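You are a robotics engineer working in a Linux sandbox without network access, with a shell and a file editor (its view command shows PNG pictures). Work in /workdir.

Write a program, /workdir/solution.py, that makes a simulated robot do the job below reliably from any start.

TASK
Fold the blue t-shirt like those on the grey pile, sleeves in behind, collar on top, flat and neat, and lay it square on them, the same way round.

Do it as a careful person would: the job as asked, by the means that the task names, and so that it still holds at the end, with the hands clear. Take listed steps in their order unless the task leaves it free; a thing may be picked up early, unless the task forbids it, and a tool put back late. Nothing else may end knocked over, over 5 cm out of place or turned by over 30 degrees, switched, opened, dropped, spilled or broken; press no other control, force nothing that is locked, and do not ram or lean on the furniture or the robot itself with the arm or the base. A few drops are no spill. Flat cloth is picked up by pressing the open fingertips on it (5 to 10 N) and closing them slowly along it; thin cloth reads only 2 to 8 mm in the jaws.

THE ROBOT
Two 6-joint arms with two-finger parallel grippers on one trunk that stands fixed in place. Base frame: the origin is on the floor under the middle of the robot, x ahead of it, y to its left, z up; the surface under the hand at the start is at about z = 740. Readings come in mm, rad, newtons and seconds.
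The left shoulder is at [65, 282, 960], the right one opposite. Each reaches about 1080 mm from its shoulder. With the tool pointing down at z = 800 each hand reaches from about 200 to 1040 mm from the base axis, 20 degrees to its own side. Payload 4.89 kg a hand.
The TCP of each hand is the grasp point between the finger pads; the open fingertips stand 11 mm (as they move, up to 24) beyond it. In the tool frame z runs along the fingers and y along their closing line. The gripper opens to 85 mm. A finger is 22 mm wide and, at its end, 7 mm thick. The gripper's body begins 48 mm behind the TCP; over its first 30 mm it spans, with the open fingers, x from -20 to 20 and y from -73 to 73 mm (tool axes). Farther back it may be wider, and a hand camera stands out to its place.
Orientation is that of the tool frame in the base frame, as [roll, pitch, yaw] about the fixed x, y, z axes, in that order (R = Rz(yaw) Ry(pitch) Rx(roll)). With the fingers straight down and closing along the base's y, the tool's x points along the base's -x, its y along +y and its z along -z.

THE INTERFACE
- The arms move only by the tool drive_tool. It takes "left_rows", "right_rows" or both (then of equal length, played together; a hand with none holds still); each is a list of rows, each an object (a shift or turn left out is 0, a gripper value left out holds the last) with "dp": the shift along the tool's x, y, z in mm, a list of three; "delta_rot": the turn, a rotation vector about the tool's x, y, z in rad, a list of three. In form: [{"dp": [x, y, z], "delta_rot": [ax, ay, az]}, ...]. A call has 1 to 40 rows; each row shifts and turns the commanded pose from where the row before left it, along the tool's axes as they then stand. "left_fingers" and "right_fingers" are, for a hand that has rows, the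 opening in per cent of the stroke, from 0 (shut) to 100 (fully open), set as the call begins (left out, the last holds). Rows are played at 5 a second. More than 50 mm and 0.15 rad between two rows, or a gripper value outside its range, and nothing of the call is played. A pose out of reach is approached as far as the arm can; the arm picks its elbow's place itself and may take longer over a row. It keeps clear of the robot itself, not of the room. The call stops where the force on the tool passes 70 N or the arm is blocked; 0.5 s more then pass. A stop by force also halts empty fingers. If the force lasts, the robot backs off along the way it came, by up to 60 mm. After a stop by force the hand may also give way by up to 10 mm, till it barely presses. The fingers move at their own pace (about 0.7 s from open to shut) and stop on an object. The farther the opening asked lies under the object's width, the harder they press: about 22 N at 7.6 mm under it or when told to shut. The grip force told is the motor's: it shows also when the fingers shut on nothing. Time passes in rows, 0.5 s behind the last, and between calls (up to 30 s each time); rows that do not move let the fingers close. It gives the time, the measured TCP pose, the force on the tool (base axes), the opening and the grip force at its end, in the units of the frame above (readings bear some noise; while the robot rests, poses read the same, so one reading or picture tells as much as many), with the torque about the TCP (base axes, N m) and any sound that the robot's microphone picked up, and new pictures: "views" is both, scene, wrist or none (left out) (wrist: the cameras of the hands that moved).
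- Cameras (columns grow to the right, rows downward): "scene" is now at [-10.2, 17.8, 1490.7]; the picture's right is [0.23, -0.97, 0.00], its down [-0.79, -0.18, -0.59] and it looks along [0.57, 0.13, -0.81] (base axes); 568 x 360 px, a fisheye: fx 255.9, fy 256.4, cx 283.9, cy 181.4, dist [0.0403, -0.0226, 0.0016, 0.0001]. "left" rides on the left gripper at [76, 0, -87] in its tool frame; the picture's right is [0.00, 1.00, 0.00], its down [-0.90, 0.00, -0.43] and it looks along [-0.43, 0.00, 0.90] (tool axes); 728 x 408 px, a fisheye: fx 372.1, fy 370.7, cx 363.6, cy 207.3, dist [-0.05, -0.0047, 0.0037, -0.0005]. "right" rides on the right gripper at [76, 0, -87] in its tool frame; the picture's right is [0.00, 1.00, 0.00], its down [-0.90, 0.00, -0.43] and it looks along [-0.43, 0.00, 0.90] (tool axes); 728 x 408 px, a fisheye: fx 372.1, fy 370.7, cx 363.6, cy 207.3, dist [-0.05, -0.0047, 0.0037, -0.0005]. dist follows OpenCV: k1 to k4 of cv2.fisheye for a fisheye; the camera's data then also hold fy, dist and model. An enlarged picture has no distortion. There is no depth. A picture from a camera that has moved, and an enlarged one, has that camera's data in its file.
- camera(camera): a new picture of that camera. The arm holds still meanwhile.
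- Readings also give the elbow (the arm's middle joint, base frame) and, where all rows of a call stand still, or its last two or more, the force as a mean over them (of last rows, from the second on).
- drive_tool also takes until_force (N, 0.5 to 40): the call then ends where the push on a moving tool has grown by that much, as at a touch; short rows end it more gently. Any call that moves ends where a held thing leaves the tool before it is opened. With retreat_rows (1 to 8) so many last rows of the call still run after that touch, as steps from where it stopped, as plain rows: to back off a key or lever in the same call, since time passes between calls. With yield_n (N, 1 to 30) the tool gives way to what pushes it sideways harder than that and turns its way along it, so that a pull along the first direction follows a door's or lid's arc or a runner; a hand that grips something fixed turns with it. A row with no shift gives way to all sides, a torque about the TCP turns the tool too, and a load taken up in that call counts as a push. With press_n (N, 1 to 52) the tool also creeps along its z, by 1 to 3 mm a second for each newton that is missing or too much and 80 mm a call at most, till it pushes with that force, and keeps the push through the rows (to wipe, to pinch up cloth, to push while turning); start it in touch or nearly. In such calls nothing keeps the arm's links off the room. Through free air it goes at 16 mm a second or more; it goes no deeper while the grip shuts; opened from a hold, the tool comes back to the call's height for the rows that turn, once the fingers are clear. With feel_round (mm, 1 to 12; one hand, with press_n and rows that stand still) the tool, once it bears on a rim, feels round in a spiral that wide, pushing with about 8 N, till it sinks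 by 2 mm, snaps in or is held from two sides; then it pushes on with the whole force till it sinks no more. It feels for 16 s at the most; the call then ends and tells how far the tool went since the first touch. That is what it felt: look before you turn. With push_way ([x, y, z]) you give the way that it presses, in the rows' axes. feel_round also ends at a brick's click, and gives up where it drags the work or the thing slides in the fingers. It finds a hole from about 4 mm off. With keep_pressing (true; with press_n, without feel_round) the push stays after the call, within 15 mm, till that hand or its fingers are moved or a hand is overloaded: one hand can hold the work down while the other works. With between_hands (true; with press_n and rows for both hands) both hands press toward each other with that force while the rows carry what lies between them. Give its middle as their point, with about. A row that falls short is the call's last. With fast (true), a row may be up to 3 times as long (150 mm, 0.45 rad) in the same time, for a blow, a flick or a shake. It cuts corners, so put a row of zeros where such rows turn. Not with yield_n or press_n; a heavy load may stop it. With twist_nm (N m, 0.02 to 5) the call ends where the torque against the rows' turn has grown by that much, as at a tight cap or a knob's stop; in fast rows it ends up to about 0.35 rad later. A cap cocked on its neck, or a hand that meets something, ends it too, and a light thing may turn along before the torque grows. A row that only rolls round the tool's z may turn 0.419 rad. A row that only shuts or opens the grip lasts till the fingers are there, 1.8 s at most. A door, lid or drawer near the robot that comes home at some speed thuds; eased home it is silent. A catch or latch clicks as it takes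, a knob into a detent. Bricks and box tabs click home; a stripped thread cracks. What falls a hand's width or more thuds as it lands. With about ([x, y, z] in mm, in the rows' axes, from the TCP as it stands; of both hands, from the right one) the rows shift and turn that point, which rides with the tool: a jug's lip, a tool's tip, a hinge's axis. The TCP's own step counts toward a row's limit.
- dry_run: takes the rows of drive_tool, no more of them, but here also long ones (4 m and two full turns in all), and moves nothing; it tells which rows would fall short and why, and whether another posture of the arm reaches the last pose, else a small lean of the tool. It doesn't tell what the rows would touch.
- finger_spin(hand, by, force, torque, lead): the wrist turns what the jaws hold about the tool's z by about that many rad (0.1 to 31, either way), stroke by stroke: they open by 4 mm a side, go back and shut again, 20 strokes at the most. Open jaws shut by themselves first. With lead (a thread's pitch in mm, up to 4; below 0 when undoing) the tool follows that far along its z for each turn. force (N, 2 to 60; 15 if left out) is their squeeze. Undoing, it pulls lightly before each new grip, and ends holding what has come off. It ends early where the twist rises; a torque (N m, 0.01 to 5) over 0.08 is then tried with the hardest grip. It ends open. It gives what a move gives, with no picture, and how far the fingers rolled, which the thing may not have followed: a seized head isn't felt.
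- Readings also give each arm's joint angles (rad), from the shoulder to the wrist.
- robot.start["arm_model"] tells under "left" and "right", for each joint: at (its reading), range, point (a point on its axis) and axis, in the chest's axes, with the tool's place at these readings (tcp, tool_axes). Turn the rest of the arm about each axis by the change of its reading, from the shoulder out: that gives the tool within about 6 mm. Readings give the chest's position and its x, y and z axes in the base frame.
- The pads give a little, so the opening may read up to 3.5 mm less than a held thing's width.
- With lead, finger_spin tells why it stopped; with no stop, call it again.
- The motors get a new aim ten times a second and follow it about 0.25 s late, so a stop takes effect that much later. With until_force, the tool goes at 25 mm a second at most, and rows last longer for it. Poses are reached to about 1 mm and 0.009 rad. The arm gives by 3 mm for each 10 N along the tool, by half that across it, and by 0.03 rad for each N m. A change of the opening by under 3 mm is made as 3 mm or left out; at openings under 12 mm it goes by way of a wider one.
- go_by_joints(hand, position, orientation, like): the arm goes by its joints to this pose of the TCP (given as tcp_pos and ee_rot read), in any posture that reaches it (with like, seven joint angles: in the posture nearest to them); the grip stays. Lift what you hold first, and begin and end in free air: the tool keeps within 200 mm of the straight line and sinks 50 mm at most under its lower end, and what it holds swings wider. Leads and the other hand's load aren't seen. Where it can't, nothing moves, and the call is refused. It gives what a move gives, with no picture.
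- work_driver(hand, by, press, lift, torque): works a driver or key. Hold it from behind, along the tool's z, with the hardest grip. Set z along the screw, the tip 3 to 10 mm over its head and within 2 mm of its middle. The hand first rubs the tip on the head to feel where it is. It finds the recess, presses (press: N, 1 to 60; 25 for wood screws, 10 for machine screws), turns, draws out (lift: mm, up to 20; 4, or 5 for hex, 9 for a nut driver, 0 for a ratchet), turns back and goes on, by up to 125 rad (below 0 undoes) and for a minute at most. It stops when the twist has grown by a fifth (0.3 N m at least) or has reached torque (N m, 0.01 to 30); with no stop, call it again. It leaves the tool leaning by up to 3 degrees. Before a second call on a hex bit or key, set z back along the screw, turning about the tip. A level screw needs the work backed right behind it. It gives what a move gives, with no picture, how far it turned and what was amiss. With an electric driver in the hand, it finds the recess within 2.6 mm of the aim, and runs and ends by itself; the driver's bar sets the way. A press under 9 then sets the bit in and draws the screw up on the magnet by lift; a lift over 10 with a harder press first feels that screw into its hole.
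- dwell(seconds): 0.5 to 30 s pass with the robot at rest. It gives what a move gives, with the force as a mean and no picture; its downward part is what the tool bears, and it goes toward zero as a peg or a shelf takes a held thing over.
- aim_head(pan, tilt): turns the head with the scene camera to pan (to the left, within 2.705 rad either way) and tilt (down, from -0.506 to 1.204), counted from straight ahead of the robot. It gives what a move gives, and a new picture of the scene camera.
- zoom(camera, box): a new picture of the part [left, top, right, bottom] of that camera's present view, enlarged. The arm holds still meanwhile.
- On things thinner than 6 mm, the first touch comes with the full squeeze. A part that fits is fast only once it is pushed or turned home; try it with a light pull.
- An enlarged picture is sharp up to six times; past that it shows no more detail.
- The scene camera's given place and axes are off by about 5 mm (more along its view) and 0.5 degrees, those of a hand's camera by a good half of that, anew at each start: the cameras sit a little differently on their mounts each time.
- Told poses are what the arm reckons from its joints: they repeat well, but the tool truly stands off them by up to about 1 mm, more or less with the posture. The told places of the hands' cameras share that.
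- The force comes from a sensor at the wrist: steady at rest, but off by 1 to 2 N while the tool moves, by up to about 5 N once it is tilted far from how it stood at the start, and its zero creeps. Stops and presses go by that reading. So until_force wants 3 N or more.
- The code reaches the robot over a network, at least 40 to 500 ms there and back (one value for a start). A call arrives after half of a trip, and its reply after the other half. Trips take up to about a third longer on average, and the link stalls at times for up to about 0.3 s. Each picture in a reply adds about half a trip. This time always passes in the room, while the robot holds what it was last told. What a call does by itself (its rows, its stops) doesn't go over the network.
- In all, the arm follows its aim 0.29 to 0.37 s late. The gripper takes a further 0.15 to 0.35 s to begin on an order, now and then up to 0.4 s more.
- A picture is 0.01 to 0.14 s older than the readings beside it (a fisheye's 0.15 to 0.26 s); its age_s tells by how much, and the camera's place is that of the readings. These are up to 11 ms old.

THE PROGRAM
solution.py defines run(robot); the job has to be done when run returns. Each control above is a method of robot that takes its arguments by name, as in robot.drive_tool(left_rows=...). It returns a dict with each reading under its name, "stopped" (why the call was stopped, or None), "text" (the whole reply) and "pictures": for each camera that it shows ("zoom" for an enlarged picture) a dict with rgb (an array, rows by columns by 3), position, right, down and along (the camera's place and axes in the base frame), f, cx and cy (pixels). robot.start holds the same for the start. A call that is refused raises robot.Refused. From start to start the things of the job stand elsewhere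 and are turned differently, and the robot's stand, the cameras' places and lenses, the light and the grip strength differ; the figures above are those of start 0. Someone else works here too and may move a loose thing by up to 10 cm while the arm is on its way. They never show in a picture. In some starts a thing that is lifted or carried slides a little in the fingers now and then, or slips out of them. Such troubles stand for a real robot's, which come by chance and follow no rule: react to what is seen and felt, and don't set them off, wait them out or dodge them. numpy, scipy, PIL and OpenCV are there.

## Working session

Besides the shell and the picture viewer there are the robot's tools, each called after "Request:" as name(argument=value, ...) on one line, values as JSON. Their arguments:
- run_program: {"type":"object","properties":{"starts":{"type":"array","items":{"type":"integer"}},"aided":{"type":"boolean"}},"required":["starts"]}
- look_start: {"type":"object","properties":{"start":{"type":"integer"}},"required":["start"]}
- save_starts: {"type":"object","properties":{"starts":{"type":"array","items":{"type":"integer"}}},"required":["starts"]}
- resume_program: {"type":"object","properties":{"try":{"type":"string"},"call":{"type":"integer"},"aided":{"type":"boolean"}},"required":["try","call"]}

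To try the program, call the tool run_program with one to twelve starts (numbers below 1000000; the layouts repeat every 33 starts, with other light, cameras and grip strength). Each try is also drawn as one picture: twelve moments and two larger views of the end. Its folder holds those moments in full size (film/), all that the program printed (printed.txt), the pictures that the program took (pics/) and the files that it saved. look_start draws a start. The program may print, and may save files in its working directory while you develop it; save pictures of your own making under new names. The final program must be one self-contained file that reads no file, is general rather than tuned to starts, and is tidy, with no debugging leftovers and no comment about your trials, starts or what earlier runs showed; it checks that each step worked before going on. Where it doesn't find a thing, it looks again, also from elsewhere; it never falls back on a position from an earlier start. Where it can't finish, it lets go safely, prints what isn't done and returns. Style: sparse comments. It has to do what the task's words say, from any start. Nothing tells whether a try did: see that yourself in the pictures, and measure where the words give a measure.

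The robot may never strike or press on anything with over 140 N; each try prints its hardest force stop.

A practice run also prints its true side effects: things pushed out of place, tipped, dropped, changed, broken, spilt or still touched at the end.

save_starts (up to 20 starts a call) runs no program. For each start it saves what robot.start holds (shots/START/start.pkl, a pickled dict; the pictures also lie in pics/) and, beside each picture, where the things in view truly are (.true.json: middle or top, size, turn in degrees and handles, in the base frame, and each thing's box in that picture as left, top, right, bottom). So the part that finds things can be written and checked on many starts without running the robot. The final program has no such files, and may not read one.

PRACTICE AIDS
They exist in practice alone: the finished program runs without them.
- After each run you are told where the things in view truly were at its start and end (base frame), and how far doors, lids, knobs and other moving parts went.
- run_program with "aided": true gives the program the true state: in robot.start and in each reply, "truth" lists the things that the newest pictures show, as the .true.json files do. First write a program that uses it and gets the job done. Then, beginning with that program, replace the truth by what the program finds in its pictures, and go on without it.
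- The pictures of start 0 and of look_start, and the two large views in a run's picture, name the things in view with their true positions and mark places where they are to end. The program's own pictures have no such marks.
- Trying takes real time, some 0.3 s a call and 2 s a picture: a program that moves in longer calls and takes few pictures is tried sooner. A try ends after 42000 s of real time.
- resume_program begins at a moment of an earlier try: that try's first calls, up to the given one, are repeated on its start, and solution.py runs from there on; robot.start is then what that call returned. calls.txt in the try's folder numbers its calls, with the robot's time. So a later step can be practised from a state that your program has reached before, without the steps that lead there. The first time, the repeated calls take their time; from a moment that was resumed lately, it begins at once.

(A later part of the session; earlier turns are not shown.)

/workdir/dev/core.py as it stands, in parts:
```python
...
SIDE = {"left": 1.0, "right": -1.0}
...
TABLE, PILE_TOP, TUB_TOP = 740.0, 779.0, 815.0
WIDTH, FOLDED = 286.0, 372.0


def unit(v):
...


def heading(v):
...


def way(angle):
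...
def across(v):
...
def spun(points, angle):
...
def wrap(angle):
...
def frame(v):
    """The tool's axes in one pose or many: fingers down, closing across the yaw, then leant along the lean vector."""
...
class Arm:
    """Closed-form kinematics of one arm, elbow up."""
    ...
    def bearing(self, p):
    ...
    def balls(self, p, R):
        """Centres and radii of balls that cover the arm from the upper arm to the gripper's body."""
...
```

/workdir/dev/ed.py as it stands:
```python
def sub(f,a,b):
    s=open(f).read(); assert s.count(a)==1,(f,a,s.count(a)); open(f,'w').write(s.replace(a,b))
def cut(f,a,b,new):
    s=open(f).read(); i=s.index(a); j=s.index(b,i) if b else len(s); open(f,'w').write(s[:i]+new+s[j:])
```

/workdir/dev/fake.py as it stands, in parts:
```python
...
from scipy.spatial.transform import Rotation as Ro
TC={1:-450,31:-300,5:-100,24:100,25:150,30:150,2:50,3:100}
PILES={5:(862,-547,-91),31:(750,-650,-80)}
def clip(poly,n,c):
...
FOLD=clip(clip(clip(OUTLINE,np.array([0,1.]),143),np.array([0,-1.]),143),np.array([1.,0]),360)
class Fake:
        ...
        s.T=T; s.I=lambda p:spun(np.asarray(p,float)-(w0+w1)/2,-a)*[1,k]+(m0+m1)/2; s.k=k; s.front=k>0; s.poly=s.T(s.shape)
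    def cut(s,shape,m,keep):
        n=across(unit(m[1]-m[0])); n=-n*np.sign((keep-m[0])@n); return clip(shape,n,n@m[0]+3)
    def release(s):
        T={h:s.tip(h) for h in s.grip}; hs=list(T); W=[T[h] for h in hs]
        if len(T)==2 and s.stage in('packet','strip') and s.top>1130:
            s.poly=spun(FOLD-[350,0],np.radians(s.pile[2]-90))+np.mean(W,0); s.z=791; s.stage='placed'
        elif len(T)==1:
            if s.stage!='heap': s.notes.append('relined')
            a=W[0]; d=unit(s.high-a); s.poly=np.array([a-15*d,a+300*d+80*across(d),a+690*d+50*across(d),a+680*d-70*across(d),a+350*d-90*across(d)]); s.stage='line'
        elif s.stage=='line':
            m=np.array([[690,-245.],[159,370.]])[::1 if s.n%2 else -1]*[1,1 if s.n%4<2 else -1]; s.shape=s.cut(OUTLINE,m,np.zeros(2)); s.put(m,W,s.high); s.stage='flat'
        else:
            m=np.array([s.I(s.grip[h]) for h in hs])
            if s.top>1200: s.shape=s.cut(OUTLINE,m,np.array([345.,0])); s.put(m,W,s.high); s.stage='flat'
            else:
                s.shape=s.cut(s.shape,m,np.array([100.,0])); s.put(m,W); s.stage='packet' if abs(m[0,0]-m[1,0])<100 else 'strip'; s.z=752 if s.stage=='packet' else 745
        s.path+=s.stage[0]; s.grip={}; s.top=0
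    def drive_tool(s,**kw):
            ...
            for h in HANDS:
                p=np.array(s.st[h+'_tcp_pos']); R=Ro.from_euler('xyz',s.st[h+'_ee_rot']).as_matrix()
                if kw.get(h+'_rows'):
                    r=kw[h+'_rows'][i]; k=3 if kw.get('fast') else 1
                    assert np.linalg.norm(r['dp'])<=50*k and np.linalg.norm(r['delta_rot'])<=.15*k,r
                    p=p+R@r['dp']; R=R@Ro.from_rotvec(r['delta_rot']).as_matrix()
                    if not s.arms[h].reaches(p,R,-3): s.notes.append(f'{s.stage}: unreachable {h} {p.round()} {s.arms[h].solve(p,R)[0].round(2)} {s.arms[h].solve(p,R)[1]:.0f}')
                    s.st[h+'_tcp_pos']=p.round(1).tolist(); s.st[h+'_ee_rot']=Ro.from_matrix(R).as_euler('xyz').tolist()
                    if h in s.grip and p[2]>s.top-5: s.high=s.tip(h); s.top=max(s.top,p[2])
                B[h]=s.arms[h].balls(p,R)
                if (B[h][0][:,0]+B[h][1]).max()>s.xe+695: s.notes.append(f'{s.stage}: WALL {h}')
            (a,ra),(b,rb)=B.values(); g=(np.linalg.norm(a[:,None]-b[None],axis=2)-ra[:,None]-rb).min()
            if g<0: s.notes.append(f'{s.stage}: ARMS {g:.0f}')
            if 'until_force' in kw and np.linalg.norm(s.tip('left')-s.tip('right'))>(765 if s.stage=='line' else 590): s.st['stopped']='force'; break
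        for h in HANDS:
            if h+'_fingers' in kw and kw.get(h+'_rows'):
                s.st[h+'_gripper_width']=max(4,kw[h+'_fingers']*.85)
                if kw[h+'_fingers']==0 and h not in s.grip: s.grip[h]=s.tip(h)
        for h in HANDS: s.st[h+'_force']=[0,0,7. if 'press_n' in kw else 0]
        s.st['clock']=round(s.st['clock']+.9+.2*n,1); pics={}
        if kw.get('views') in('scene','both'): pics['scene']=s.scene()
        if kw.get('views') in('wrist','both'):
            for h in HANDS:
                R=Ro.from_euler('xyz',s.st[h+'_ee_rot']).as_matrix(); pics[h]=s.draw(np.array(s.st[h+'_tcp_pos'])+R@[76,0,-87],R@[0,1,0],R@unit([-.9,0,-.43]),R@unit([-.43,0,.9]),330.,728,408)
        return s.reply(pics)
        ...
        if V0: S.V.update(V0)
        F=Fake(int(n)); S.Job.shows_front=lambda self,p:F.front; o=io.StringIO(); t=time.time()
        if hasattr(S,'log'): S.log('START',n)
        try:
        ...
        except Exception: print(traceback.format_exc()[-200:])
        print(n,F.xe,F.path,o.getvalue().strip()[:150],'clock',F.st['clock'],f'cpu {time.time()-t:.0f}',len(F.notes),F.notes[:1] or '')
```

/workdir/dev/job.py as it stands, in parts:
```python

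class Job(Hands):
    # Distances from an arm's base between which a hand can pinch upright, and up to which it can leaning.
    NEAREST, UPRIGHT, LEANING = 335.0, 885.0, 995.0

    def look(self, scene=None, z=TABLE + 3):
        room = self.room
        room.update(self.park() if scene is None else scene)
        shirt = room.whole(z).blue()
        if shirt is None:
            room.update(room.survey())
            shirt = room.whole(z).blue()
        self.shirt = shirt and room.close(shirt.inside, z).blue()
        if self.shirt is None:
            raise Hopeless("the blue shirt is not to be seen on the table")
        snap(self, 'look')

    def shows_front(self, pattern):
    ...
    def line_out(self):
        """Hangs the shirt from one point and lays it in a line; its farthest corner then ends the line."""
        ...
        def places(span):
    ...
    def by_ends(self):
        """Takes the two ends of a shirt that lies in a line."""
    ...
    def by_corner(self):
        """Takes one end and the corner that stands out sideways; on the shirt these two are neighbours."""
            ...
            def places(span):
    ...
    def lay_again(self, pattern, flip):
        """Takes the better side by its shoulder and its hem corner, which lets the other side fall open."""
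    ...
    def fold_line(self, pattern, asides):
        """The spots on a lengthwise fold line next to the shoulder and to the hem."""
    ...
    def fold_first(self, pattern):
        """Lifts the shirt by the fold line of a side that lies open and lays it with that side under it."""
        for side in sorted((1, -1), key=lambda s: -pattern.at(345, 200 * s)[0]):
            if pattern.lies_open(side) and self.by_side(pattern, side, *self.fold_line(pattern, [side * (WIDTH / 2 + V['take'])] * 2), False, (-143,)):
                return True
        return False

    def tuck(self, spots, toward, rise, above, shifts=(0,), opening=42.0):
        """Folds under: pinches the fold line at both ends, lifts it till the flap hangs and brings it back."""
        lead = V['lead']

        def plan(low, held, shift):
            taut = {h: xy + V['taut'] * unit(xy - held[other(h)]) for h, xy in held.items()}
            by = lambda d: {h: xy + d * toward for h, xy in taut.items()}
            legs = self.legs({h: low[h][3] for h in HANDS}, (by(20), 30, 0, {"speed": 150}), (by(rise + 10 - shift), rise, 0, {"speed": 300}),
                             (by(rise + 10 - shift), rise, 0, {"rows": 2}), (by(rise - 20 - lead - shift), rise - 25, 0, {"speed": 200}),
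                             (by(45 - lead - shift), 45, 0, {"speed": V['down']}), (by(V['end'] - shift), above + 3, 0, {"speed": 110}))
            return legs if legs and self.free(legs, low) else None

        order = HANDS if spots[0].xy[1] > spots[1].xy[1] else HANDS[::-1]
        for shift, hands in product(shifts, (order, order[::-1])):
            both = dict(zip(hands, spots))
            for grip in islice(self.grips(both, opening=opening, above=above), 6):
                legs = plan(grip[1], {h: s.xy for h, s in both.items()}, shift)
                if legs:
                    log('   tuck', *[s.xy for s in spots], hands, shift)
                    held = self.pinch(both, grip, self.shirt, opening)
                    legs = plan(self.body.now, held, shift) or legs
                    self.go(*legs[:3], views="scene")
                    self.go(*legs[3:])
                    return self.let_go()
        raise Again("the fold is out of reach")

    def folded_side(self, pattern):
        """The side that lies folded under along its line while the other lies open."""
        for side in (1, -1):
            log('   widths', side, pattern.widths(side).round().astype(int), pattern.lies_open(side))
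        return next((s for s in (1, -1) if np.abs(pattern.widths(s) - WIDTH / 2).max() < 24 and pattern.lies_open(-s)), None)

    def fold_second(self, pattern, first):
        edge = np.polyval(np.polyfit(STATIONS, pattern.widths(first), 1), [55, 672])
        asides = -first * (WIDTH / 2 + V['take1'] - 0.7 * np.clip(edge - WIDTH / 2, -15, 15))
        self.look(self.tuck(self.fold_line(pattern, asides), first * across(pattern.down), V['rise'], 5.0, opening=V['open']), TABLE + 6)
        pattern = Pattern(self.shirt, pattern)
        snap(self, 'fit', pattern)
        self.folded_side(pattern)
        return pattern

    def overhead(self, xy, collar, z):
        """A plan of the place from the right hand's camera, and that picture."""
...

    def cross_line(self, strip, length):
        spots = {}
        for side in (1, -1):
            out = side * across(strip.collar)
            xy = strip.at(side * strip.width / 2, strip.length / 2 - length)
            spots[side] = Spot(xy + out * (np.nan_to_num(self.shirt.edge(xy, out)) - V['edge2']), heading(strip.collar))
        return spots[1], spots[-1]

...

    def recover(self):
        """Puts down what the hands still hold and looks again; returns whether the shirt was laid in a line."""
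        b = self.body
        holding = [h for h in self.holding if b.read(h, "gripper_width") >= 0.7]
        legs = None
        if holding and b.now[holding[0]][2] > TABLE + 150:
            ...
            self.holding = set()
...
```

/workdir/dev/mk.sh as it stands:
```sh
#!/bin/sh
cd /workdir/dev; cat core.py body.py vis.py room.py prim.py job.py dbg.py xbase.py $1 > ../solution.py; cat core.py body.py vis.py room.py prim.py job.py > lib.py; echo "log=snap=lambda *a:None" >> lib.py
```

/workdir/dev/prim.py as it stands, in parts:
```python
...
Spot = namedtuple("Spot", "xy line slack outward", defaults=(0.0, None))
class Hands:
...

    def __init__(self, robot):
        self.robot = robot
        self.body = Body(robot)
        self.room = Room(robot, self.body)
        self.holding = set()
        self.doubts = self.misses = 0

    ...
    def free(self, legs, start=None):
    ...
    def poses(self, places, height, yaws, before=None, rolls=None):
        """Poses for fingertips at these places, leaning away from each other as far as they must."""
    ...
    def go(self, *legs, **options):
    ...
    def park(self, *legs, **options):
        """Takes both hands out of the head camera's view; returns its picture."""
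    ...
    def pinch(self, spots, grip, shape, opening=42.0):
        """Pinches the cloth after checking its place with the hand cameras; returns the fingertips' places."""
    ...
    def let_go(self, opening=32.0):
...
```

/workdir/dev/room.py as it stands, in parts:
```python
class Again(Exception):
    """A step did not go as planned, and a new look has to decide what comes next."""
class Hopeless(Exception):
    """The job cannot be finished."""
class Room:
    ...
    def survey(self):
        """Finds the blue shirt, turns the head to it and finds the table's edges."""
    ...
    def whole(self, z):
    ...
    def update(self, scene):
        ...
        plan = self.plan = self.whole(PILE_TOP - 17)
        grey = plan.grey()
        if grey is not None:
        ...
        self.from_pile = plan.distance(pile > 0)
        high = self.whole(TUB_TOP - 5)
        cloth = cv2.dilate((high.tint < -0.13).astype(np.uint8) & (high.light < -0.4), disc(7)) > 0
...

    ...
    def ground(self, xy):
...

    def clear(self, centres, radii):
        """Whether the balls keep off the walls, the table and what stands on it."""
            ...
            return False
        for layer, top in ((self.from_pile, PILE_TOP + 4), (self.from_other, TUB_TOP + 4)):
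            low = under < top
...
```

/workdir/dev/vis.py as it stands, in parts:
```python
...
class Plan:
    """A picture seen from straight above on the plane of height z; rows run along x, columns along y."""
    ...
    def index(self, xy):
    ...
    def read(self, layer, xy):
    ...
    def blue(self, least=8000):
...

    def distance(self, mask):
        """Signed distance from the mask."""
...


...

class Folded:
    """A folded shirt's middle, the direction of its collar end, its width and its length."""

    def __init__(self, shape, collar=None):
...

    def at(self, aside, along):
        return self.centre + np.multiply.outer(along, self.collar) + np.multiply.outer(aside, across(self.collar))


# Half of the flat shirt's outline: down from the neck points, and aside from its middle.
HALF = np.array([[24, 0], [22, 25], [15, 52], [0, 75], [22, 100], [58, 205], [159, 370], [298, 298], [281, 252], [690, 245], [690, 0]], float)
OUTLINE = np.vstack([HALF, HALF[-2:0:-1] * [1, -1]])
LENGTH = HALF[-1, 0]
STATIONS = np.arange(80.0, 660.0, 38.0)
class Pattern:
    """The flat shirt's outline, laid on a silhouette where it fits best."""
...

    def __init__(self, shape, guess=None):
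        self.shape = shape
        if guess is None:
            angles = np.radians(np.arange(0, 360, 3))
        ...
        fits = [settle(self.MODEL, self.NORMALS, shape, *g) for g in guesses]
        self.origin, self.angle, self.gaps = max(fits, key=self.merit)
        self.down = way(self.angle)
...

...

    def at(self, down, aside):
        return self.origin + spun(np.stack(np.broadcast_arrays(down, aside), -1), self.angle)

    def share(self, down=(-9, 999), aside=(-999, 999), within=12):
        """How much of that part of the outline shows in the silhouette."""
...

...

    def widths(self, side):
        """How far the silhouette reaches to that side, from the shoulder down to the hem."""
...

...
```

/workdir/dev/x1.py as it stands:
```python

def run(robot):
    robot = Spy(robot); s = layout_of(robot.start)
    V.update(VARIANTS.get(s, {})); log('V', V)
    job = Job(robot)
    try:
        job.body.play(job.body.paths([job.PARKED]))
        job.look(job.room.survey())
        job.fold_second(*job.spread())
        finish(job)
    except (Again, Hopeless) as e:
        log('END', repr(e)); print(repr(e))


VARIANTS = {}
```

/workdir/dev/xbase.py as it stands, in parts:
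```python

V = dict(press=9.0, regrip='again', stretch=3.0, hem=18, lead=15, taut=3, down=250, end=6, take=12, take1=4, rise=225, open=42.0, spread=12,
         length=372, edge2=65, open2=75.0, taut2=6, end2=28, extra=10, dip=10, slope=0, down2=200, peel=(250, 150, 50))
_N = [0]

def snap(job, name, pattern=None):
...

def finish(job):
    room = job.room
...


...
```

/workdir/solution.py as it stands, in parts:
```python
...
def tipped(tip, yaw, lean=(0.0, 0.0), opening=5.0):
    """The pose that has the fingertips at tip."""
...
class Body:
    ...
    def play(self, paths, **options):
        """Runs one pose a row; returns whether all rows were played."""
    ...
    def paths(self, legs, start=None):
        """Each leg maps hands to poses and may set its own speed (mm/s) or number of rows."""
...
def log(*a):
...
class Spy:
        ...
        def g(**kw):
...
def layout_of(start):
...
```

View /workdir/pics/a.png

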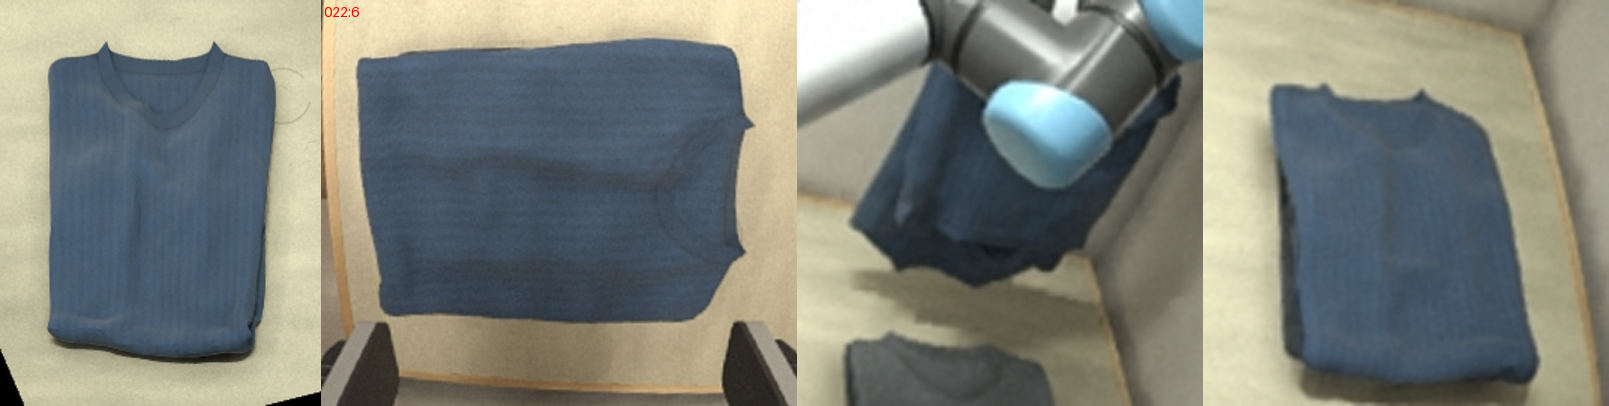

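```bash
cd /workdir/dev; cp ../solution.py ../old_dev_009/solution_022.py; python - <<'E'
from ed import *
sub('core.py','WIDTH, FOLDED = 286.0, 372.0','''WIDTH, FOLDED = 286.0, 372.0
# The sides open a little whenever the shirt hangs, so they are folded narrower than the pile.
STRIP = 262.0''')
# ---- vision
sub('vis.py','''class Folded:
    """A folded shirt's middle, the direction of its collar end, its width and its length."""
''','''class Place:
    """Where a folded shirt lies: its middle and the direction of its collar end."""

    def __init__(self, centre, collar):
        self.centre, self.collar = centre, collar

    def at(self, aside, along):
        return self.centre + np.multiply.outer(along, self.collar) + np.multiply.outer(aside, across(self.collar))

    def own(self, xy):
        """How far points lie aside and along from the middle."""
        return (xy - self.centre) @ across(self.collar), (xy - self.centre) @ self.collar

    def corners(self):
        return self.at(np.array([1, 1, -1, -1]) * WIDTH / 2, np.array([1, -1, -1, 1]) * (FOLDED / 2 - 8))

    def moved(self, by):
        return Place(self.centre + by, self.collar)


class Folded(Place):
    """The place, width and length of a silhouette that is about rectangular."""
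''')
sub('vis.py','''
    def at(self, aside, along):
        return self.centre + np.multiply.outer(along, self.collar) + np.multiply.outer(aside, across(self.collar))


# Half''','''
    def like_pile(self):
        return abs(self.width - WIDTH) < 40 and abs(self.length - FOLDED) < 45 and self.shape.area > 0.8 * WIDTH * FOLDED

    def fault(self, widths, lengths):
        """What keeps the silhouette from being a neat folded shirt with a size in these ranges, if anything."""
        aside, along = self.own(self.shape.points)
        neck = (along > self.length / 2 - 45) & (np.abs(aside) < 105)
        peaks = [aside[part][np.argmax(along[part])] for part in (neck & (aside > 20), neck & (aside < -20)) if part.any()]
        log('   folded', self.centre.round(), self.collar, 'size', round(self.width), round(self.length), 'ext', round(np.ptp(aside)), round(np.ptp(along)),
            'fill', round(self.shape.area / np.ptp(aside) / np.ptp(along), 3), 'notch', round(self.notch), 'peaks', np.round(peaks))
        if not (widths[0] < np.ptp(aside) < widths[1] and lengths[0] < np.ptp(along) < lengths[1]):
            return "its size is off"
        if self.shape.area < 0.84 * np.ptp(aside) * np.ptp(along):
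            return "it is not square"
        if self.notch < 4 or len(peaks) < 2 or abs(sum(peaks)) > 50 or peaks[0] - peaks[1] < 105:
            return "its collar does not show in the middle"
        return None


# Half''')
sub('vis.py','''    def distance(self, mask):''','''    def filled(self, points):
        mask = np.zeros(self.seen.shape, np.uint8)
        return cv2.fillConvexPoly(mask, cv2.convexHull(self.index(points)[:, ::-1].round().astype(np.int32)), 1) > 0

    def distance(self, mask):''')
cut('vis.py','        self.origin, self.angle, self.gaps = max(fits','    def at(self, down','''        self.origin, self.angle, self.gaps = best = max(fits, key=self.merit)
        self.down, self.quality, self.shown = way(self.angle), self.merit(best), self.on_table(best)

    def on_table(self, fit):
        return (spun(self.MODEL, fit[1]) + fit[0])[:, 0] > self.near + 10

    def merit(self, fit):
        sample = spun(self.shape.inside[::len(self.shape.inside) // 300 + 1] - fit[0], -fit[1])
        outside = np.mean([cv2.pointPolygonTest(OUTLINE.astype(np.float32), tuple(map(float, p)), True) < -15 for p in sample])
        return np.average(np.where(self.on_table(fit), fit[2] < 11, 0.25), weights=self.WEIGHTS) - 0.5 * outside

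''')
sub('vis.py','''    def __init__(self, shape, guess=None):
        self.shape = shape
''','''    def __init__(self, shape, near, guess=None):
        self.shape, self.near = shape, near
''')
cut('vis.py','    def share(self','    def widths','''    def share(self, down=(-9, 999), aside=(-999, 999), within=12, overhang=False):
        """How much of that part of the outline shows in the silhouette or, if that is allowed, hangs over the table's edge."""
        d, a = self.MODEL.T
        good = np.where(self.shown, self.gaps < within, overhang)
        return float(np.mean(good[(d > down[0]) & (d < down[1]) & (a > min(aside)) & (a < max(aside))]))

    def lies_open(self, side):
        """Whether that side lies flat from the neck to the shoulder and round the hem corner."""
        parts = (((0, 62), (70, 185)), ((680, 999), (90, 235)), ((400, 680), (230, 270)))
        return all(self.share(down, np.multiply(aside, side), 14, True) > 0.7 for down, aside in parts)

''')
# ---- room
cut('room.py','        grey = plan.grey()','        high = self.whole','''        self.grey = plan.grey()
        pile = np.zeros(plan.seen.shape, bool) if self.grey is None else self.grey.mask
        self.from_pile = plan.distance(pile if self.pile is None else pile | plan.filled(self.pile.corners()))
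''')
sub('room.py','''    def clear(self, centres, radii):''','''    def clear(self, centres, radii, pile=True):''')
sub('room.py','''((self.from_pile, PILE_TOP + 4), (self.from_other, TUB_TOP + 4)):''','''((self.from_other, TUB_TOP + 4), (self.from_pile, PILE_TOP + 4))[:1 + pile]:''')
open('pile.py','w').write('''

class PileHandler(Hands):
    """Finds the grey pile, slides it to where it is needed and puts it back."""

    def __init__(self, robot):
        super().__init__(robot)
        self.home = None

    def overhead(self, place, z):
        """A plan of the place from a hand's camera; None where no hand gets above it."""
        hands = HANDS if place.centre[1] > 0 else HANDS[::-1]
        for height, hand, back, side in product((420, 340), hands, (90, 30, 150), (1, -1)):
            yaw = heading(place.collar) + side * SIDE[hand] * np.pi / 2
            over = self.poses({hand: place.centre - back * way(yaw)}, height, {hand: yaw})
            if over and np.linalg.norm(over[hand][4:]) < 0.5:
                self.go(over, {"rows": 2}, views="wrist", **{hand + "_fingers": 100})
                return Plan(self.body.state["pictures"][hand], place.centre - 300, place.centre + 300, z)
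        return None

    def see_pile(self, place):
        """The pile as a hand camera sees it near that place; None where it does not show whole."""
        for _ in range(2):
            plan = self.overhead(place, PILE_TOP - 7)
            grey = plan and plan.grey()
            if grey is None:
                return None
            pile = Folded(grey, self.home and self.home.collar)
            log('   pile', pile.centre, pile.collar, round(pile.width), round(pile.length), round(pile.notch))
            if pile.like_pile() and np.linalg.norm(pile.centre - place.centre) < 45:
                return pile
            if np.linalg.norm(grey.centre - place.centre) < 15:
                break
            place = Place(grey.centre, pile.collar if pile.like_pile() else place.collar)
        return None

    def find_pile(self):
        room = self.room
        guesses = [[room.near + 260, room.middle + dy] for dy in (-450, -700, 450)]
        for xy in guesses if room.grey is None else [room.grey.centre] + guesses:
            self.home = room.pile = self.see_pile(Place(np.array(xy), way(0)))
            if room.pile:
                return
        raise Hopeless("the grey pile was not found")

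    def check_pile(self):
        """Measures the pile anew; where someone else has moved it, that is its place from now on."""
        pile = self.see_pile(self.room.pile)
        if pile:
            shift = pile.centre - self.room.pile.centre
            self.home = self.home.moved(shift) if np.linalg.norm(shift) > 30 else self.home
            self.room.pile = pile
        return pile

    def plan_push(self, pile, shift, laden):
        """Legs that push the pile along one of its axes with both open fingertips; leaning, they pass under a shirt on top."""
        b, ahead, by = self.body, unit(shift), np.linalg.norm(shift)
        side = pile.centre - ahead * (FOLDED / 2 - 6 if abs(ahead @ pile.collar) > 0.7 else WIDTH / 2)
        for lean, hand, turn in product((0.6, 0.4, 0.2, 0) if laden else (0.2, 0, 0.4, -0.25, -0.5), HANDS[::-1], (np.pi, 0)):
            own = b.arms[hand].bearing(side)
            yaw = own + wrap(heading(ahead) + turn - own)
            tip = lambda d, z: tipped(at(side + (d - 11 * np.cos(lean)) * ahead, TABLE + z + 11 * abs(lean)), yaw, lean * ahead, 85.0)
            legs = [{hand: tip(-36, 150)}, {hand: tip(-36, 7), "speed": 250}, {hand: tip(by, 7), "speed": 110},
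                    {hand: tip(by - 30, 7), "speed": 200}, {hand: tip(by - 45, 150), "speed": 300}]
            path = np.array(b.paths(legs[1:], legs[0])[hand])
            wrists = path[:, :3] - Arm.HAND * frame(path)[..., 2]
            if abs(yaw - own) < 2.8 and b.reaches(hand, path, 8.0).all() and wrists[:, 0].min() > 240:
                if all(self.room.clear(*b.balls(hand, v), pile=False) for v in path[::2]):
                    return hand, legs
        return None

    def pushes(self, pile, goal, laden):
        """The shifts that take the pile to the goal, in an order that the hands can manage; None if there is none."""
        aside, along = pile.own(goal)
        shifts = [s for s in (along * pile.collar, aside * across(pile.collar)) if np.linalg.norm(s) > 14]
        for order in (shifts, shifts[::-1]):
            stops = [pile.moved(sum(order[:k], np.zeros(2))) for k in range(len(order) + 1)]
            if all(self.stands(stop) for stop in stops[1:]) and all(self.plan_push(*step, laden) for step in zip(stops, order)):
                return order
        return None

    def stands(self, pile):
        room, corners = self.room, pile.corners()
        rim = (corners + np.roll(corners, 1, 0)) / 2
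        return (pile.centre[0] > room.near + 95 and corners[:, 0].max() < room.far - 20 and corners[:, 1].min() > room.right + 20
                and room.plan.read(room.from_other, np.vstack([corners, rim])).min() > 15)

    def can_slide(self, goal):
        """Whether the pile can go there, and home again with the shirt on it."""
        pile = self.room.pile
        return self.pushes(pile, goal, False) is not None and self.pushes(Place(goal, pile.collar), self.home.centre, True) is not None

    def slide(self, goal, laden=False):
        """Pushes the pile to the goal; returns whether it got there."""
        room = self.room
        for _ in range(4):
            shifts = self.pushes(room.pile, goal, laden)
            if not shifts:
                break
            hand, legs = self.plan_push(room.pile, shifts[0], laden)
            log('   push', hand, shifts[0].round(), 'lean', legs[0][hand][4:])
            self.go({**self.PARKED, **legs[0]}, **{hand + "_fingers": 100})
            self.go(*legs[1:])
            room.pile = room.pile.moved(shifts[0])
            room.pile = (self.see_stack() if laden else self.see_pile(room.pile)) or room.pile
        return np.linalg.norm(room.pile.centre - goal) < 30

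    def see_stack(self):
        """The pile's place, told by a folded shirt that covers it."""
        plan = self.overhead(self.room.pile, PILE_TOP + 8)
        shirt = plan and plan.blue()
        stack = shirt and Folded(shirt, self.room.pile.collar)
        return Place(stack.centre, self.room.pile.collar) if stack and stack.like_pile() else None

    def make_room(self, laden):
        """Slides the pile aside where it leaves too little of the table for the flat shirt."""
        room, home = self.room, self.home
        ys = home.centre[1] + np.arange(0, 1200, 10)
        taken = room.plan.read(room.from_other, np.c_[np.full(len(ys), room.near + 420), ys]) < 0
        lack = V['gap'] - (ys[taken].min(initial=ys[-1]) - home.corners()[:, 1].max())
        goals = [home.at(-by, 0) for by in np.arange(lack, 35, -20)]
        goal = next((g for g in goals if self.can_slide(g)), home.centre)
        log('   lack', round(lack), 'goal', goal.round())
        if np.linalg.norm(goal - room.pile.centre) < 40:
            return False
        self.slide(goal, laden)
        return True

    def strain(self, centres, collar, farthest):
        """How far beyond their easy reach the hands have to go to lay a folded shirt at these places."""
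        reaches = [np.linalg.norm(Place(centres, collar).at(70 * SIDE[h], along) - self.body.arms[h].base[:2], axis=-1)
                   for h in HANDS for along in (-160, 200)]
        return sum(np.maximum(r - farthest, 0) + np.maximum(370 - r, 0) for r in reaches)

    def within_reach(self, shirt=None):
        """The place nearest to its own where both hands can work over the pile, clear of the shirt."""
        home = self.home
        aside, along = (g.ravel() for g in np.meshgrid(np.arange(-100, 620, 20), np.arange(-180, 1, 20)))
        goals = home.at(aside, along)
        cost = self.strain(goals, home.collar, 930) + 0.15 * np.abs(aside) + 0.25 * np.abs(along) + 25 * (along < 0)
        cost += 10 * (np.linalg.norm(goals - self.room.pile.centre, axis=1) > 14)
        for goal in goals[np.argsort(cost)][:150]:
            place = Place(goal, home.collar)
            if (shirt is None or self.room.plan.read(self.swept(place), shirt.points).min() > 12) and self.can_slide(goal):
                return place
        raise Hopeless("the pile cannot be brought within reach")

    def swept(self, place):
        """The distance from what the pile passes over on its way to that place."""
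        pile, plan = self.room.pile, self.room.plan
        aside, along = pile.own(place.centre)
        return plan.distance(plan.filled(np.vstack([pile.moved(pile.at(a, b) - pile.centre).corners() for a in (0, aside) for b in (0, along)])))
''')
s=open('job.py').read()
s=s.replace('class Job(Hands):','class Job(PileHandler):')
open('job.py','w').write(s)
sub('job.py','''    def look(self, scene=None, z=TABLE + 3):''','''    def __init__(self, robot):
        super().__init__(robot)
        self.lined, self.corners = False, 0

    def look(self, scene=None, z=TABLE + 3):''')
sub('job.py',"[side * (WIDTH / 2 + V['take'])] * 2), False, (-143,))","[side * (STRIP / 2 + V['take'])] * 2), False, (-STRIP / 2,))")
sub('job.py',"np.abs(pattern.widths(s) - WIDTH / 2).max() < 24","np.abs(pattern.widths(s) - STRIP / 2).max() < 24")
cut('job.py','    def fold_second','    def cross_line','''    def fold_second(self, pattern, first):
        edge = np.polyval(np.polyfit(STATIONS, pattern.widths(first), 1), [55, 672])
        asides = -first * (STRIP / 2 + V['take1'] - 0.7 * np.clip(edge - STRIP / 2, -15, 15))
        self.look(self.tuck(self.fold_line(pattern, asides), first * across(pattern.down), V['rise'], 5.0, opening=V['open']), TABLE + 6)
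        pattern = Pattern(self.shirt, self.room.near, pattern)
        snap(self, 'fit', pattern)
        self.folded_side(pattern)
        self.collar = -pattern.down

''')
cut('job.py','    def cross_line','    def recover','''    def cross_line(self, folded, down):
        """Spots for both hands that far from the collar end, where the sides lie doubled."""
        spots = {}
        for hand in HANDS:
            out = SIDE[hand] * across(folded.collar)
            xy = folded.at(SIDE[hand] * folded.width / 2, folded.length / 2 - down)
            edge = folded.shape.edge(xy + (down > folded.length - 60) * 25 * folded.collar, out)
            spots[hand] = Spot(xy + out * (np.nan_to_num(edge) - V['edge2']), heading(folded.collar))
        return spots

    def plan_carry(self, low, held, collar, hang, place, top, peel):
        """Legs that let the shirt hang from both hands and lay it at the place, the collar first."""
        twist = wrap(heading(place.collar) - heading(collar))
        middle = (held["left"] + held["right"]) / 2
        arms = {h: xy - middle + V['taut2'] * unit(xy - middle) for h, xy in held.items()}
        pair = lambda xy, angle: {h: xy + spun(arms[h], angle) for h in HANDS}
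        first, last, high = middle + peel * collar, place.at(0, V['extra']), hang + 85
        ways = [(pair(middle, 0), self.room.ground(middle) - TABLE + 35, 0, {"speed": 120}), (pair(first, 0), hang + 15, 0, {"speed": 250}),
                (pair(first, 0), high, 0, {"speed": 200})]
        ways += [(pair(first + t * (last - first), t * twist), high, t * twist, {"rows": 2}) for t in (1 - np.cos(np.arange(1, 9) * np.pi / 8)) / 2]
        ways += [(pair(last, twist), top + hang + 40, twist, {"rows": 4}), (pair(last, twist), top + hang + 5, twist, {"speed": 150})]
        ways += [(pair(place.at(0, d - hang), twist), top + h, twist, {"speed": v}) for d, h, v in ((45, 50, V['down2']), (0, 14, 100))]
        legs = self.legs({h: low[h][3] for h in HANDS}, *ways, rolls={h: low[h][4:] @ way(low[h][3]) for h in HANDS})
        return legs if legs and self.free(legs, low) else None

    def carry(self, folded, down, opening, places, top, length):
        """Takes the shirt by a line across it and lays it on the first place in reach, its part beyond the line under it."""
        spots = self.cross_line(folded, down)
        hang = down - opening / 2 + 3
        grips = list(islice(self.grips(spots, opening=opening, above=12.0), 40))
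        for place in places:
            neck = place.moved(length / 2 * place.collar)
            for grip, peel in product(grips, V['peel']):
                legs = self.plan_carry(grip[1], {h: s.xy for h, s in spots.items()}, folded.collar, hang, neck, top, peel)
                if legs:
                    log('   carry', *[s.xy.round() for s in spots.values()], place.centre.round(), place.collar, peel, *[legs[k][h][4:].round(1) for k in (0, 11, -1) for h in HANDS])
                    self.go(self.PARKED)
                    held = self.pinch(spots, grip, folded.shape, opening)
                    log('   held', *[self.body.read(h, "gripper_width") for h in HANDS])
                    if min(self.body.read(h, "gripper_width") for h in HANDS) < V['thin'] and self.thin < 2:
                        self.thin += 1
                        raise Again("only the top layer is held")
                    self.thin = 0
                    legs = self.plan_carry(self.body.now, held, folded.collar, hang, neck, top, peel) or legs
                    self.go(*legs[:12], views="scene")
                    self.go(*legs[12:])
                    self.collar = place.collar
                    return self.let_go()
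        raise Again("the fold is out of reach")

    def free_places(self, collar):
        """Places on the table where the folded shirt is in easy reach and leaves room for the pile, the best first."""
        room, found = self.room, []
        swept = self.swept(self.within_reach())
        centres = np.stack(np.meshgrid(room.near + np.arange(150, 480, 20), np.arange(-300, 460, 20)), -1).reshape(-1, 2)
        for to in (way(0), way(np.pi / 2 * np.sign(collar[1]))):
            rim = np.stack([Place(centres, to).at(a, b) for a in (-140, 0, 140) for b in (-215, -90, 90, 190)], 1)
            spare = np.minimum(room.plan.read(room.from_other, rim) + 10, room.plan.read(swept, rim) - 15).min(1)
            spare = np.minimum(spare, rim[..., 0].min(1) - room.near)
            cost = self.strain(centres, to, 860) + 4 * np.maximum(15 - spare, 0) - 0.5 * np.minimum(spare, 50)
            found += [(cost[k], Place(centres[k], to)) for k in np.argsort(cost)[np.arange(6)**2]]
        return [place for _, place in sorted(found, key=lambda each: each[0])]

    def strip(self):
        """The shirt with both sides folded under, if it lies so."""
        strip = Folded(self.shirt, self.collar)
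        fault = strip.fault((STRIP - 22, STRIP + 34), (LENGTH - 30, LENGTH + 30))
        return None if fault else strip

    def packet(self, z):
        """The shirt folded across as well, as a hand camera sees it, and what is wrong with it."""
        plan = self.overhead(Place(self.shirt.centre, self.collar), z)
        shirt = plan and plan.blue()
        packet = Folded(shirt or self.shirt, self.collar)
        top(self, packet)
        return packet, packet.fault((WIDTH - 24, WIDTH + 23), (FOLDED - 24, FOLDED + 22))

    def fold_across(self, strip):
        self.look(self.carry(strip, V['length'], V['open2'], self.free_places(strip.collar), 0.0, FOLDED), TABLE + 14)

    def stack(self, packet, on_pile):
        room = self.room
        if not on_pile:
            self.check_pile()
            self.slide(self.within_reach(packet.shape).centre)
            room.update(self.park())
        self.look(self.carry(packet, packet.length - V['tab'], V['open3'], [room.pile], PILE_TOP - TABLE, packet.length), PILE_TOP + 8)

    def off_pile(self, packet):
        """How far the folded shirt's edges are from the pile's, at most."""
        aside, along = self.room.pile.own(packet.shape.points)
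        edges = np.array([aside.max(), -aside.min(), along.max(), -along.min()]) - np.repeat([WIDTH, FOLDED], 2) / 2
        log('PLACED', 'edges', edges.round(), 'ang', round(np.degrees(wrap(heading(packet.collar) - heading(self.room.pile.collar))), 1))
        return np.abs(edges).max()

    def spread(self):
        """One step toward a shirt that lies front up with both sides folded under; returns whether that was the last."""
        shirt, pattern = self.shirt, Pattern(self.shirt, self.room.near)
        lined, corners = self.lined, self.corners
        self.lined, self.corners = False, 0
        snap(self, 'fit', pattern)
        log('   merit', round(pattern.quality, 2), 'area', round(shirt.area / 1000))
        if pattern.quality > (0.3 if corners else 0.34) and shirt.area > 165e3 and self.misses < 3:
            front, first = self.shows_front(pattern), self.folded_side(pattern)
            if front and first and abs(pattern.down[1]) > 0.9 and self.fold_second(pattern, first):
                return True
            if (front and self.fold_first(pattern)) or self.lay_again(pattern, not front):
                return False
        if lined and self.misses < 2 and self.by_ends():
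            return False
        if shirt.area > 118e3 and corners < 2 and self.misses < 2 and self.by_corner():
            self.corners = corners + 1
        else:
            self.line_out()
            self.lined = True
        return False

    def on_pile(self):
        return np.mean(self.room.plan.read(self.room.from_pile, self.shirt.inside[::20]) < 0) > 0.3

    def work(self):
        """Goes by what the shirt looks like after each step, and falls back to spreading it where a fold went wrong."""
        self.body.play(self.body.paths([self.PARKED]))
        self.look(self.room.survey())
        self.find_pile()
        stage, lays = "heap", 0
        for step in range(V['steps']):
            try:
                if stage == "folded":
                    on_pile = self.on_pile()
                    packet, fault = self.packet(PILE_TOP + 8 if on_pile else TABLE + 8)
                    if on_pile and not fault and self.off_pile(packet) < 21:
                        return None
                    if not fault and lays < 3:
                        lays += 1
                        self.stack(packet, on_pile)
                    else:
                        log('REDO', fault)
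                        stage, lays = "heap", 0
                elif stage == "strip":
                    strip = self.strip()
                    if strip:
                        self.fold_across(strip)
                    stage = "folded" if strip else "loose"
                else:
                    if stage == "heap":
                        self.make_room(self.on_pile())
                        self.look()
                    stage = "loose"
                    stage = "strip" if self.spread() else "loose"
                self.misses = 0
            except Again as trouble:
                log('AGAIN', trouble)
                self.lined = self.recover()
        return "the shirt could not be folded neatly"

''')
sub('job.py','''        self.look(self.tuck(self.fold_line(pattern, asides), first * across(pattern.down), V['rise'], 5.0, opening=V['open']), TABLE + 6)
''','''        scene = self.tuck(self.fold_line(pattern, asides), first * across(pattern.down), V['rise'], 5.0, opening=V['open'])
        if scene is None:
            return False
        self.look(scene, TABLE + 6)
''')
sub('job.py','''        self.collar = -pattern.down
''','''        self.collar = -pattern.down
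        return True
''')
sub('job.py','''                    return self.let_go()
        raise Again("the fold is out of reach")

    def folded_side''','''                    return self.let_go()
        return None

    def folded_side''')
sub('job.py','self.lined, self.corners = False, 0\n\n    def look','self.lined, self.corners, self.thin = False, 0, 0\n\n    def look')
cut('xbase.py','V = dict(','_N = [0]','''V = dict(press=9.0, regrip='again', stretch=3.0, hem=18, lead=15, taut=3, down=250, end=6, take=14, take1=3, rise=225, open=42.0, steps=24, gap=820,
         length=374, edge2=60, open2=75.0, taut2=6, extra=30, down2=200, peel=(250, 150, 50), tab=28, open3=60.0, thin=4.8)
''')
cut('xbase.py','def finish',None,'''def top(job, packet):
    plan = packet.shape.plan; im = plan.rgb.copy(); im[~plan.seen] //= 3
    pile = job.room.pile
    cv2.polylines(im, [plan.index(pile.at(np.array([143, -143, -143, 143]), np.array([186, 186, -186, -186])))[:, ::-1].round().astype(np.int32)], True, (255, 0, 0))
    _N[0] += 1; cv2.imwrite(f'v{_N[0]:02d}.png', im[::-1, ::-1, ::-1]); cv2.imwrite('top.png', im[::-1, ::-1, ::-1]); log('SNAP', _N[0], 'top at call', job.robot.n)
''')
open('x1.py','w').write('''

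def run(robot):
    robot = Spy(robot); s = layout_of(robot.start)
    V.update(VARIANTS.get(s, {})); log('V', V)
    job = Job(robot)
    try:
        left = job.work()
    except (Again, Hopeless) as e:
        left = repr(e)
    log('END', left); print('END', left, 'snaps', _N[0])
    if job.home:
        laden = job.on_pile()
        ok = job.slide(job.home.centre, laden); log('HOME', ok, job.room.pile.centre - job.home.centre)
        if laden and left is None:
            job.shirt.centre = job.room.pile.centre; job.packet(PILE_TOP + 8)
    job.park()


VARIANTS = {}
''')
s=open('mk.sh').read().replace('prim.py job.py','prim.py pile.py job.py'); open('mk.sh','w').write(s)
# ---- fake
cut('fake.py',"        if len(T)==2 and s.stage in('packet','strip')","        elif len(T)==1:",'''        if len(T)==2 and s.stage in('packet','strip','placed'):
            to=-across(unit(T['left']-T['right'])); mid=np.mean(W,0); s.poly=spun(FOLD-[338 if s.stage=='strip' else 306,0],heading(-to))+mid
            on=np.linalg.norm(s.poly.mean(0)-s.pile[:2])<100; s.z=787 if on else 750; s.stage='placed' if on else 'packet'; s.path+='P'*bool(on)
''')
sub('fake.py',"s.stage='packet' if abs(m[0,0]-m[1,0])<100 else 'strip'; s.z=752 if s.stage=='packet' else 745","s.stage='strip'; s.z=745")
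sub('fake.py',"s.shape=s.cut(OUTLINE,m,np.array([345.,0]))","s.shape=s.cut(OUTLINE,m,np.array([345.,0]),-12)")
sub('fake.py',"def cut(s,shape,m,keep):","def cut(s,shape,m,keep,more=0):")
sub('fake.py',"n@m[0]+3)","n@m[0]+more)")
sub('fake.py',"                    if h in s.grip and p[2]","""                    tp=p+11*R[:,2]
                    if not s.grip and tp[2]<765 and s.st[h+'_gripper_width']>80:
                        c=way(np.radians(s.pile[2]+90)); d=tp[:2]-s.pile[:2]; q=np.array([d@c,d@across(c)]); pen=np.array([191,154])-abs(q)
                        if pen.min()>0:
                            k=np.argmin(pen); sh=-np.sign(q[k])*pen[k]*(c,across(c))[k]; s.pile=(*(s.pile[:2]+sh),s.pile[2]); s.path+='.'*(s.path[-1:]!='.')
                            if s.stage=='placed': s.poly=s.poly+sh
                    if h in s.grip and p[2]""")
sub('fake.py',"max(4,kw[h+'_fingers']*.85)","max(6,kw[h+'_fingers']*.85)")
sub('fake.py',"TC={1:-450,","TC={6:100,14:100,13:-50,1:-450,")
sub('fake.py',"t=time.time()\n","t=time.time(); p0=np.array(F.pile); S._N[0]=0\n")
sub('fake.py',"o.getvalue().strip()[:150],","o.getvalue().strip()[:150],(F.pile-p0)[:2].round(),")
E
sh mk.sh x1.py; time python fake.py 6 9 1; grep -v '^#\|^    left\|^    right\|^    T\|^    !\|^V \|^SNAP' /tmp/fake/log.txt | cut -c1-170 | tail -50
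```

```text
6 250 lfffsp.p.lfffsp.p.lfffsp.p. END the shirt could not be folded neatly snaps 31 [ 0. -3.] clock 514.7 cpu 20 2 ['relined']
9 400 .lfffsp.Pp. END None snaps 11 [-8.  0.] clock 205.7 cpu 8 0 
1 250 lfffsp.p.lfffsp.p.lfffsp.p. END the shirt could not be folded neatly snaps 31 [ 0. -3.] clock 527.1 cpu 17 2 ['relined']
   lay 1 -12 [780.  -41.3] [ 780.  -811.3] back 530 lean 0.0 0.0 0.0 0.0 0.0 0.0 0.0 0.0
   tip [-3.56 -2.58]
   tip [-0.95  4.11]
   lay 1 -12 [780.  -41.3] [ 780.  -811.3] back 530 lean 0.0 0.0 0.0 0.0 0.0 0.0 0.0 0.0
   span 759
   lay 1 -14 [780.  -46.7] [ 780.  -805.9] back 530 lean 0.0 0.0 0.0 0.0 0.0 0.0
   merit 0.74 area 255
   widths 1 [271 332 367 361 343 323 303 252 251 251 250 250 249 249 248 247] False
   widths -1 [279 338 375 366 321 278 233 190 144  99  56  10   0   0   0   0] False
   side 1 flip True top right going 1.0 [[76.0, 185.0], [668.0, 212.0]]
   lay 1.0 -14 [763.63 -30.41] [ 736.63 -622.18] back 500 lean 0.0 0.0 0.0 0.0 0.0 0.0 0.0 0.0
   reg [-2.56  1.72] 158 1.0
   tip [-5.62  0.98]
   lay 1.0 -14 [763.63 -30.41] [ 736.63 -622.18] back 500 lean 0.0 0.0 0.0 0.0 0.0 0.0 0.0 0.0
   span 584
   lay 1.0 -16 [763.63 -34.69] [ 736.63 -617.9 ] back 500 lean 0.0 0.0 0.0 0.0 0.0 0.0
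   merit 0.6 area 312
   widths 1 [278 288   0   0   0 276 284 251 251 251 249 248 248 248 246 245] True
   widths -1 [186 189 191 194 197 200 203 206 210 213 215 217 221 224 227 230] False
   side 1 flip False top right going -1.0 [[56.0, 145.0], [675.0, 145.0]]
   lay -1.0 -11 [395.   -14.63] [ 395.   -637.97] back 555 lean 1.3 1.3 0.0 0.0 0.0 0.0
   reg [1.26 2.42] 164 0.86
   reg [-1.54 -3.71] 150 1.0
   lay -1.0 -12 [395.   -17.65] [ 395.   -634.95] back 555 lean 1.3 1.4 0.0 0.0 0.0 0.0
   merit 0.71 area 276
   widths 1 [140 140 141 141 141 141 141 141 141 141 141 141 141 141 142 142] False
   widths -1 [278 339 368 363 342 322 301 249 249 249 249 249 247 247 247 246] True
   tuck [ 674.38 -642.74] [674.79 -17.3 ] ('right', 'left') 0
   reg [-5.46  3.14] 171 0.98
   reg [-5.4  -2.64] 155 0.99
   widths 1 [136 136 136 136 136 137 137 137 137 137 138 138 138 138 138 139] False
   widths -1 [129 128 128 128 128 128 127 127 127 127 127 126 126 126 126 126] False
   folded [ 523. -341.] [-0. -1.] size 264 688 ext 264 690 fill 0.975 notch 22 peaks [ 76. -70.]
   carry [ 595. -312.] [ 451. -312.] [ 542. -100.] [1. 0.] 150 [0. 0.] [ 0.2 -0. ] [ 0.2 -0. ] [0.1 0.2] [0. 0.] [0.1 0.2]
   reg [ 8.97 -1.42] 202 1.0
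   reg [ 6.99 -2.45] 83 0.99
   held 6.0 6.0
   folded [ 543. -100.] [1. 0.] size 288 359 ext 288 361 fill 0.95 notch 23 peaks [ 73. -73.]
   pile [ 506.67 -907.57] [0.99 0.1 ] 289 359 20
   push right [-50. 481.] lean [-0.  0.]
   pile [ 456.19 -427.54] [0.99 0.1 ] 290 358 21
   carry [392. -16.] [ 392. -184.] [ 456. -428.] [0.99 0.1 ] 250 [0. 0.] [0. 0.] [0.9 0.1] [0. 0.] [0. 0.] [0. 0.]
   reg [ 0.98 -0.32] 164 0.99
   reg [1.   0.11] 147 1.0
   held 6.0 6.0
   folded [ 453. -416.] [0.99 0.1 ] size 271 338 ext 272 340 fill 0.946 notch 22 peaks [ 69. -70.]
REDO its size is off
END the shirt could not be folded neatly
   push right [  50. -477.] lean [ 0.06 -0.6 ]
HOME True [-0.11 -0.01]
real	0m45.677s
user	0m42.562s
sys	0m0.729s
```

```bash
cd /workdir/dev; python - <<'E'
from ed import *
sub('fake.py',"np.linalg.norm(s.poly.mean(0)-s.pile[:2])<100","np.linalg.norm(mid+150*to-s.pile[:2])<100")
E
(python fake.py $(seq 0 2 32) > /tmp/f0.txt &  python fake.py $(seq 1 2 32) > /tmp/f1.txt; wait); sort -n /tmp/f0.txt /tmp/f1.txt | cut -c1-200
```

```text
0 200 lfffsp.Pp. END None snaps 11 [-0. -2.] clock 176.4 cpu 7 0 
1 250 lfffsp.Pp. END None snaps 11 [ 0. -3.] clock 180.4 cpu 5 0 
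2 250 .lfffsp.Pp. END None snaps 11 [-0. -2.] clock 183.9 cpu 7 0 
3 500 .lfffsp.Pp. END None snaps 11 [-6. -3.] clock 198.5 cpu 6 0 
4 400 .lfffsp.Pp. END None snaps 11 [-0. -2.] clock 185.3 cpu 6 0 
5 550 lfffffsp.Pp. END None snaps 13 [-5. -2.] clock 242.6 cpu 15 3 ['flat: ARMS -8']
6 250 lfffsp.Pp. END None snaps 11 [ 0. -3.] clock 176.2 cpu 6 0 
7 200 .lfffsp.Pp. END None snaps 11 [ 0. -3.] clock 185.9 cpu 7 0 
8 300 .lfffsp.Pp. END None snaps 11 [ 0. -3.] clock 185.3 cpu 6 0 
9 400 .lfffsp.Pp. END None snaps 11 [-8.  0.] clock 205.7 cpu 7 0 
10 250 lfffsp.Pp. END None snaps 11 [-0. -3.] clock 178.2 cpu 6 0 
11 300 .lfffsp.Pp. END None snaps 11 [-0. -2.] clock 186.3 cpu 6 1 ['placed: unreachable right [672.  76. 906.] [ 0.63  1.34  0.    0.88  1.97 -0.67] -1']
12 300 .lfffsp.Pp. END None snaps 11 [-0. -2.] clock 185.9 cpu 6 0 
13 450 .lfffsp.Pp. END None snaps 11 [ 0. -4.] clock 188.1 cpu 6 0 
14 300 lfffsp.Pp. END None snaps 11 [ 0. -3.] clock 173.8 cpu 6 0 
15 450 .lfffsp.Pp. END None snaps 11 [ 0. -2.] clock 185.5 cpu 6 0 
16 400 .lfffsp.Pp. END None snaps 11 [ 1. -3.] clock 182.1 cpu 6 0 
17 250 lfffsp.Pp. END None snaps 11 [-0. -2.] clock 175.6 cpu 6 0 
18 300 .lfffsp.Pp. END None snaps 11 [-0. -2.] clock 184.5 cpu 6 0 
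19 300 .lfffsp.Pp. END None snaps 11 [ 0. -2.] clock 183.1 cpu 7 0 
20 250 lfffsp.Pp. END None snaps 11 [ 0. -3.] clock 176.6 cpu 6 0 
21 450 lfffsp.Pp. END None snaps 11 [ 0. -3.] clock 178.8 cpu 7 0 
22 400 .lfffsp.Pp. END None snaps 11 [ 0. -2.] clock 184.3 cpu 6 0 
23 300 .lfffsp.Pp. END None snaps 11 [ 0. -2.] clock 183.1 cpu 6 0 
24 200 .lfffsp.Pp. END None snaps 11 [-0. -2.] clock 186.1 cpu 6 0 
25 250 .lfffsp.Pp END None snaps 11 [-0. -0.] clock 172.0 cpu 6 0 
26 300 .lfffsp.Pp. END None snaps 11 [-1. -3.] clock 185.9 cpu 6 0 
27 400 .lfffsp.Pp. END None snaps 11 [-7. -0.] clock 203.9 cpu 7 0 
28 350 lfffsp.Pp. END None snaps 11 [ 1. -3.] clock 173.2 cpu 6 0 
29 400 .lfffsp.Pp. END None snaps 11 [-7. -0.] clock 205.1 cpu 7 1 ['placed: unreachable right [763. -51. 906.] [ 0.44  1.3   0.08  0.95  2.   -0.73] 1']
30 550 lfffs END the shirt could not be folded neatly snaps 26 [0. 0.] clock 122.6 cpu 27 0 
31 500 .lfffs. END the shirt could not be folded neatly snaps 26 [ 0. -0.] clock 137.2 cpu 5 1 ['strip: unreachable right [ 795. -950.  901.] [-0.77  1.31  0.07  1.38  1.57  0.62] 1']
32 200 .lfffsp.Pp. END None snaps 11 [-0.  1.] clock 179.3 cpu 6 0 
```

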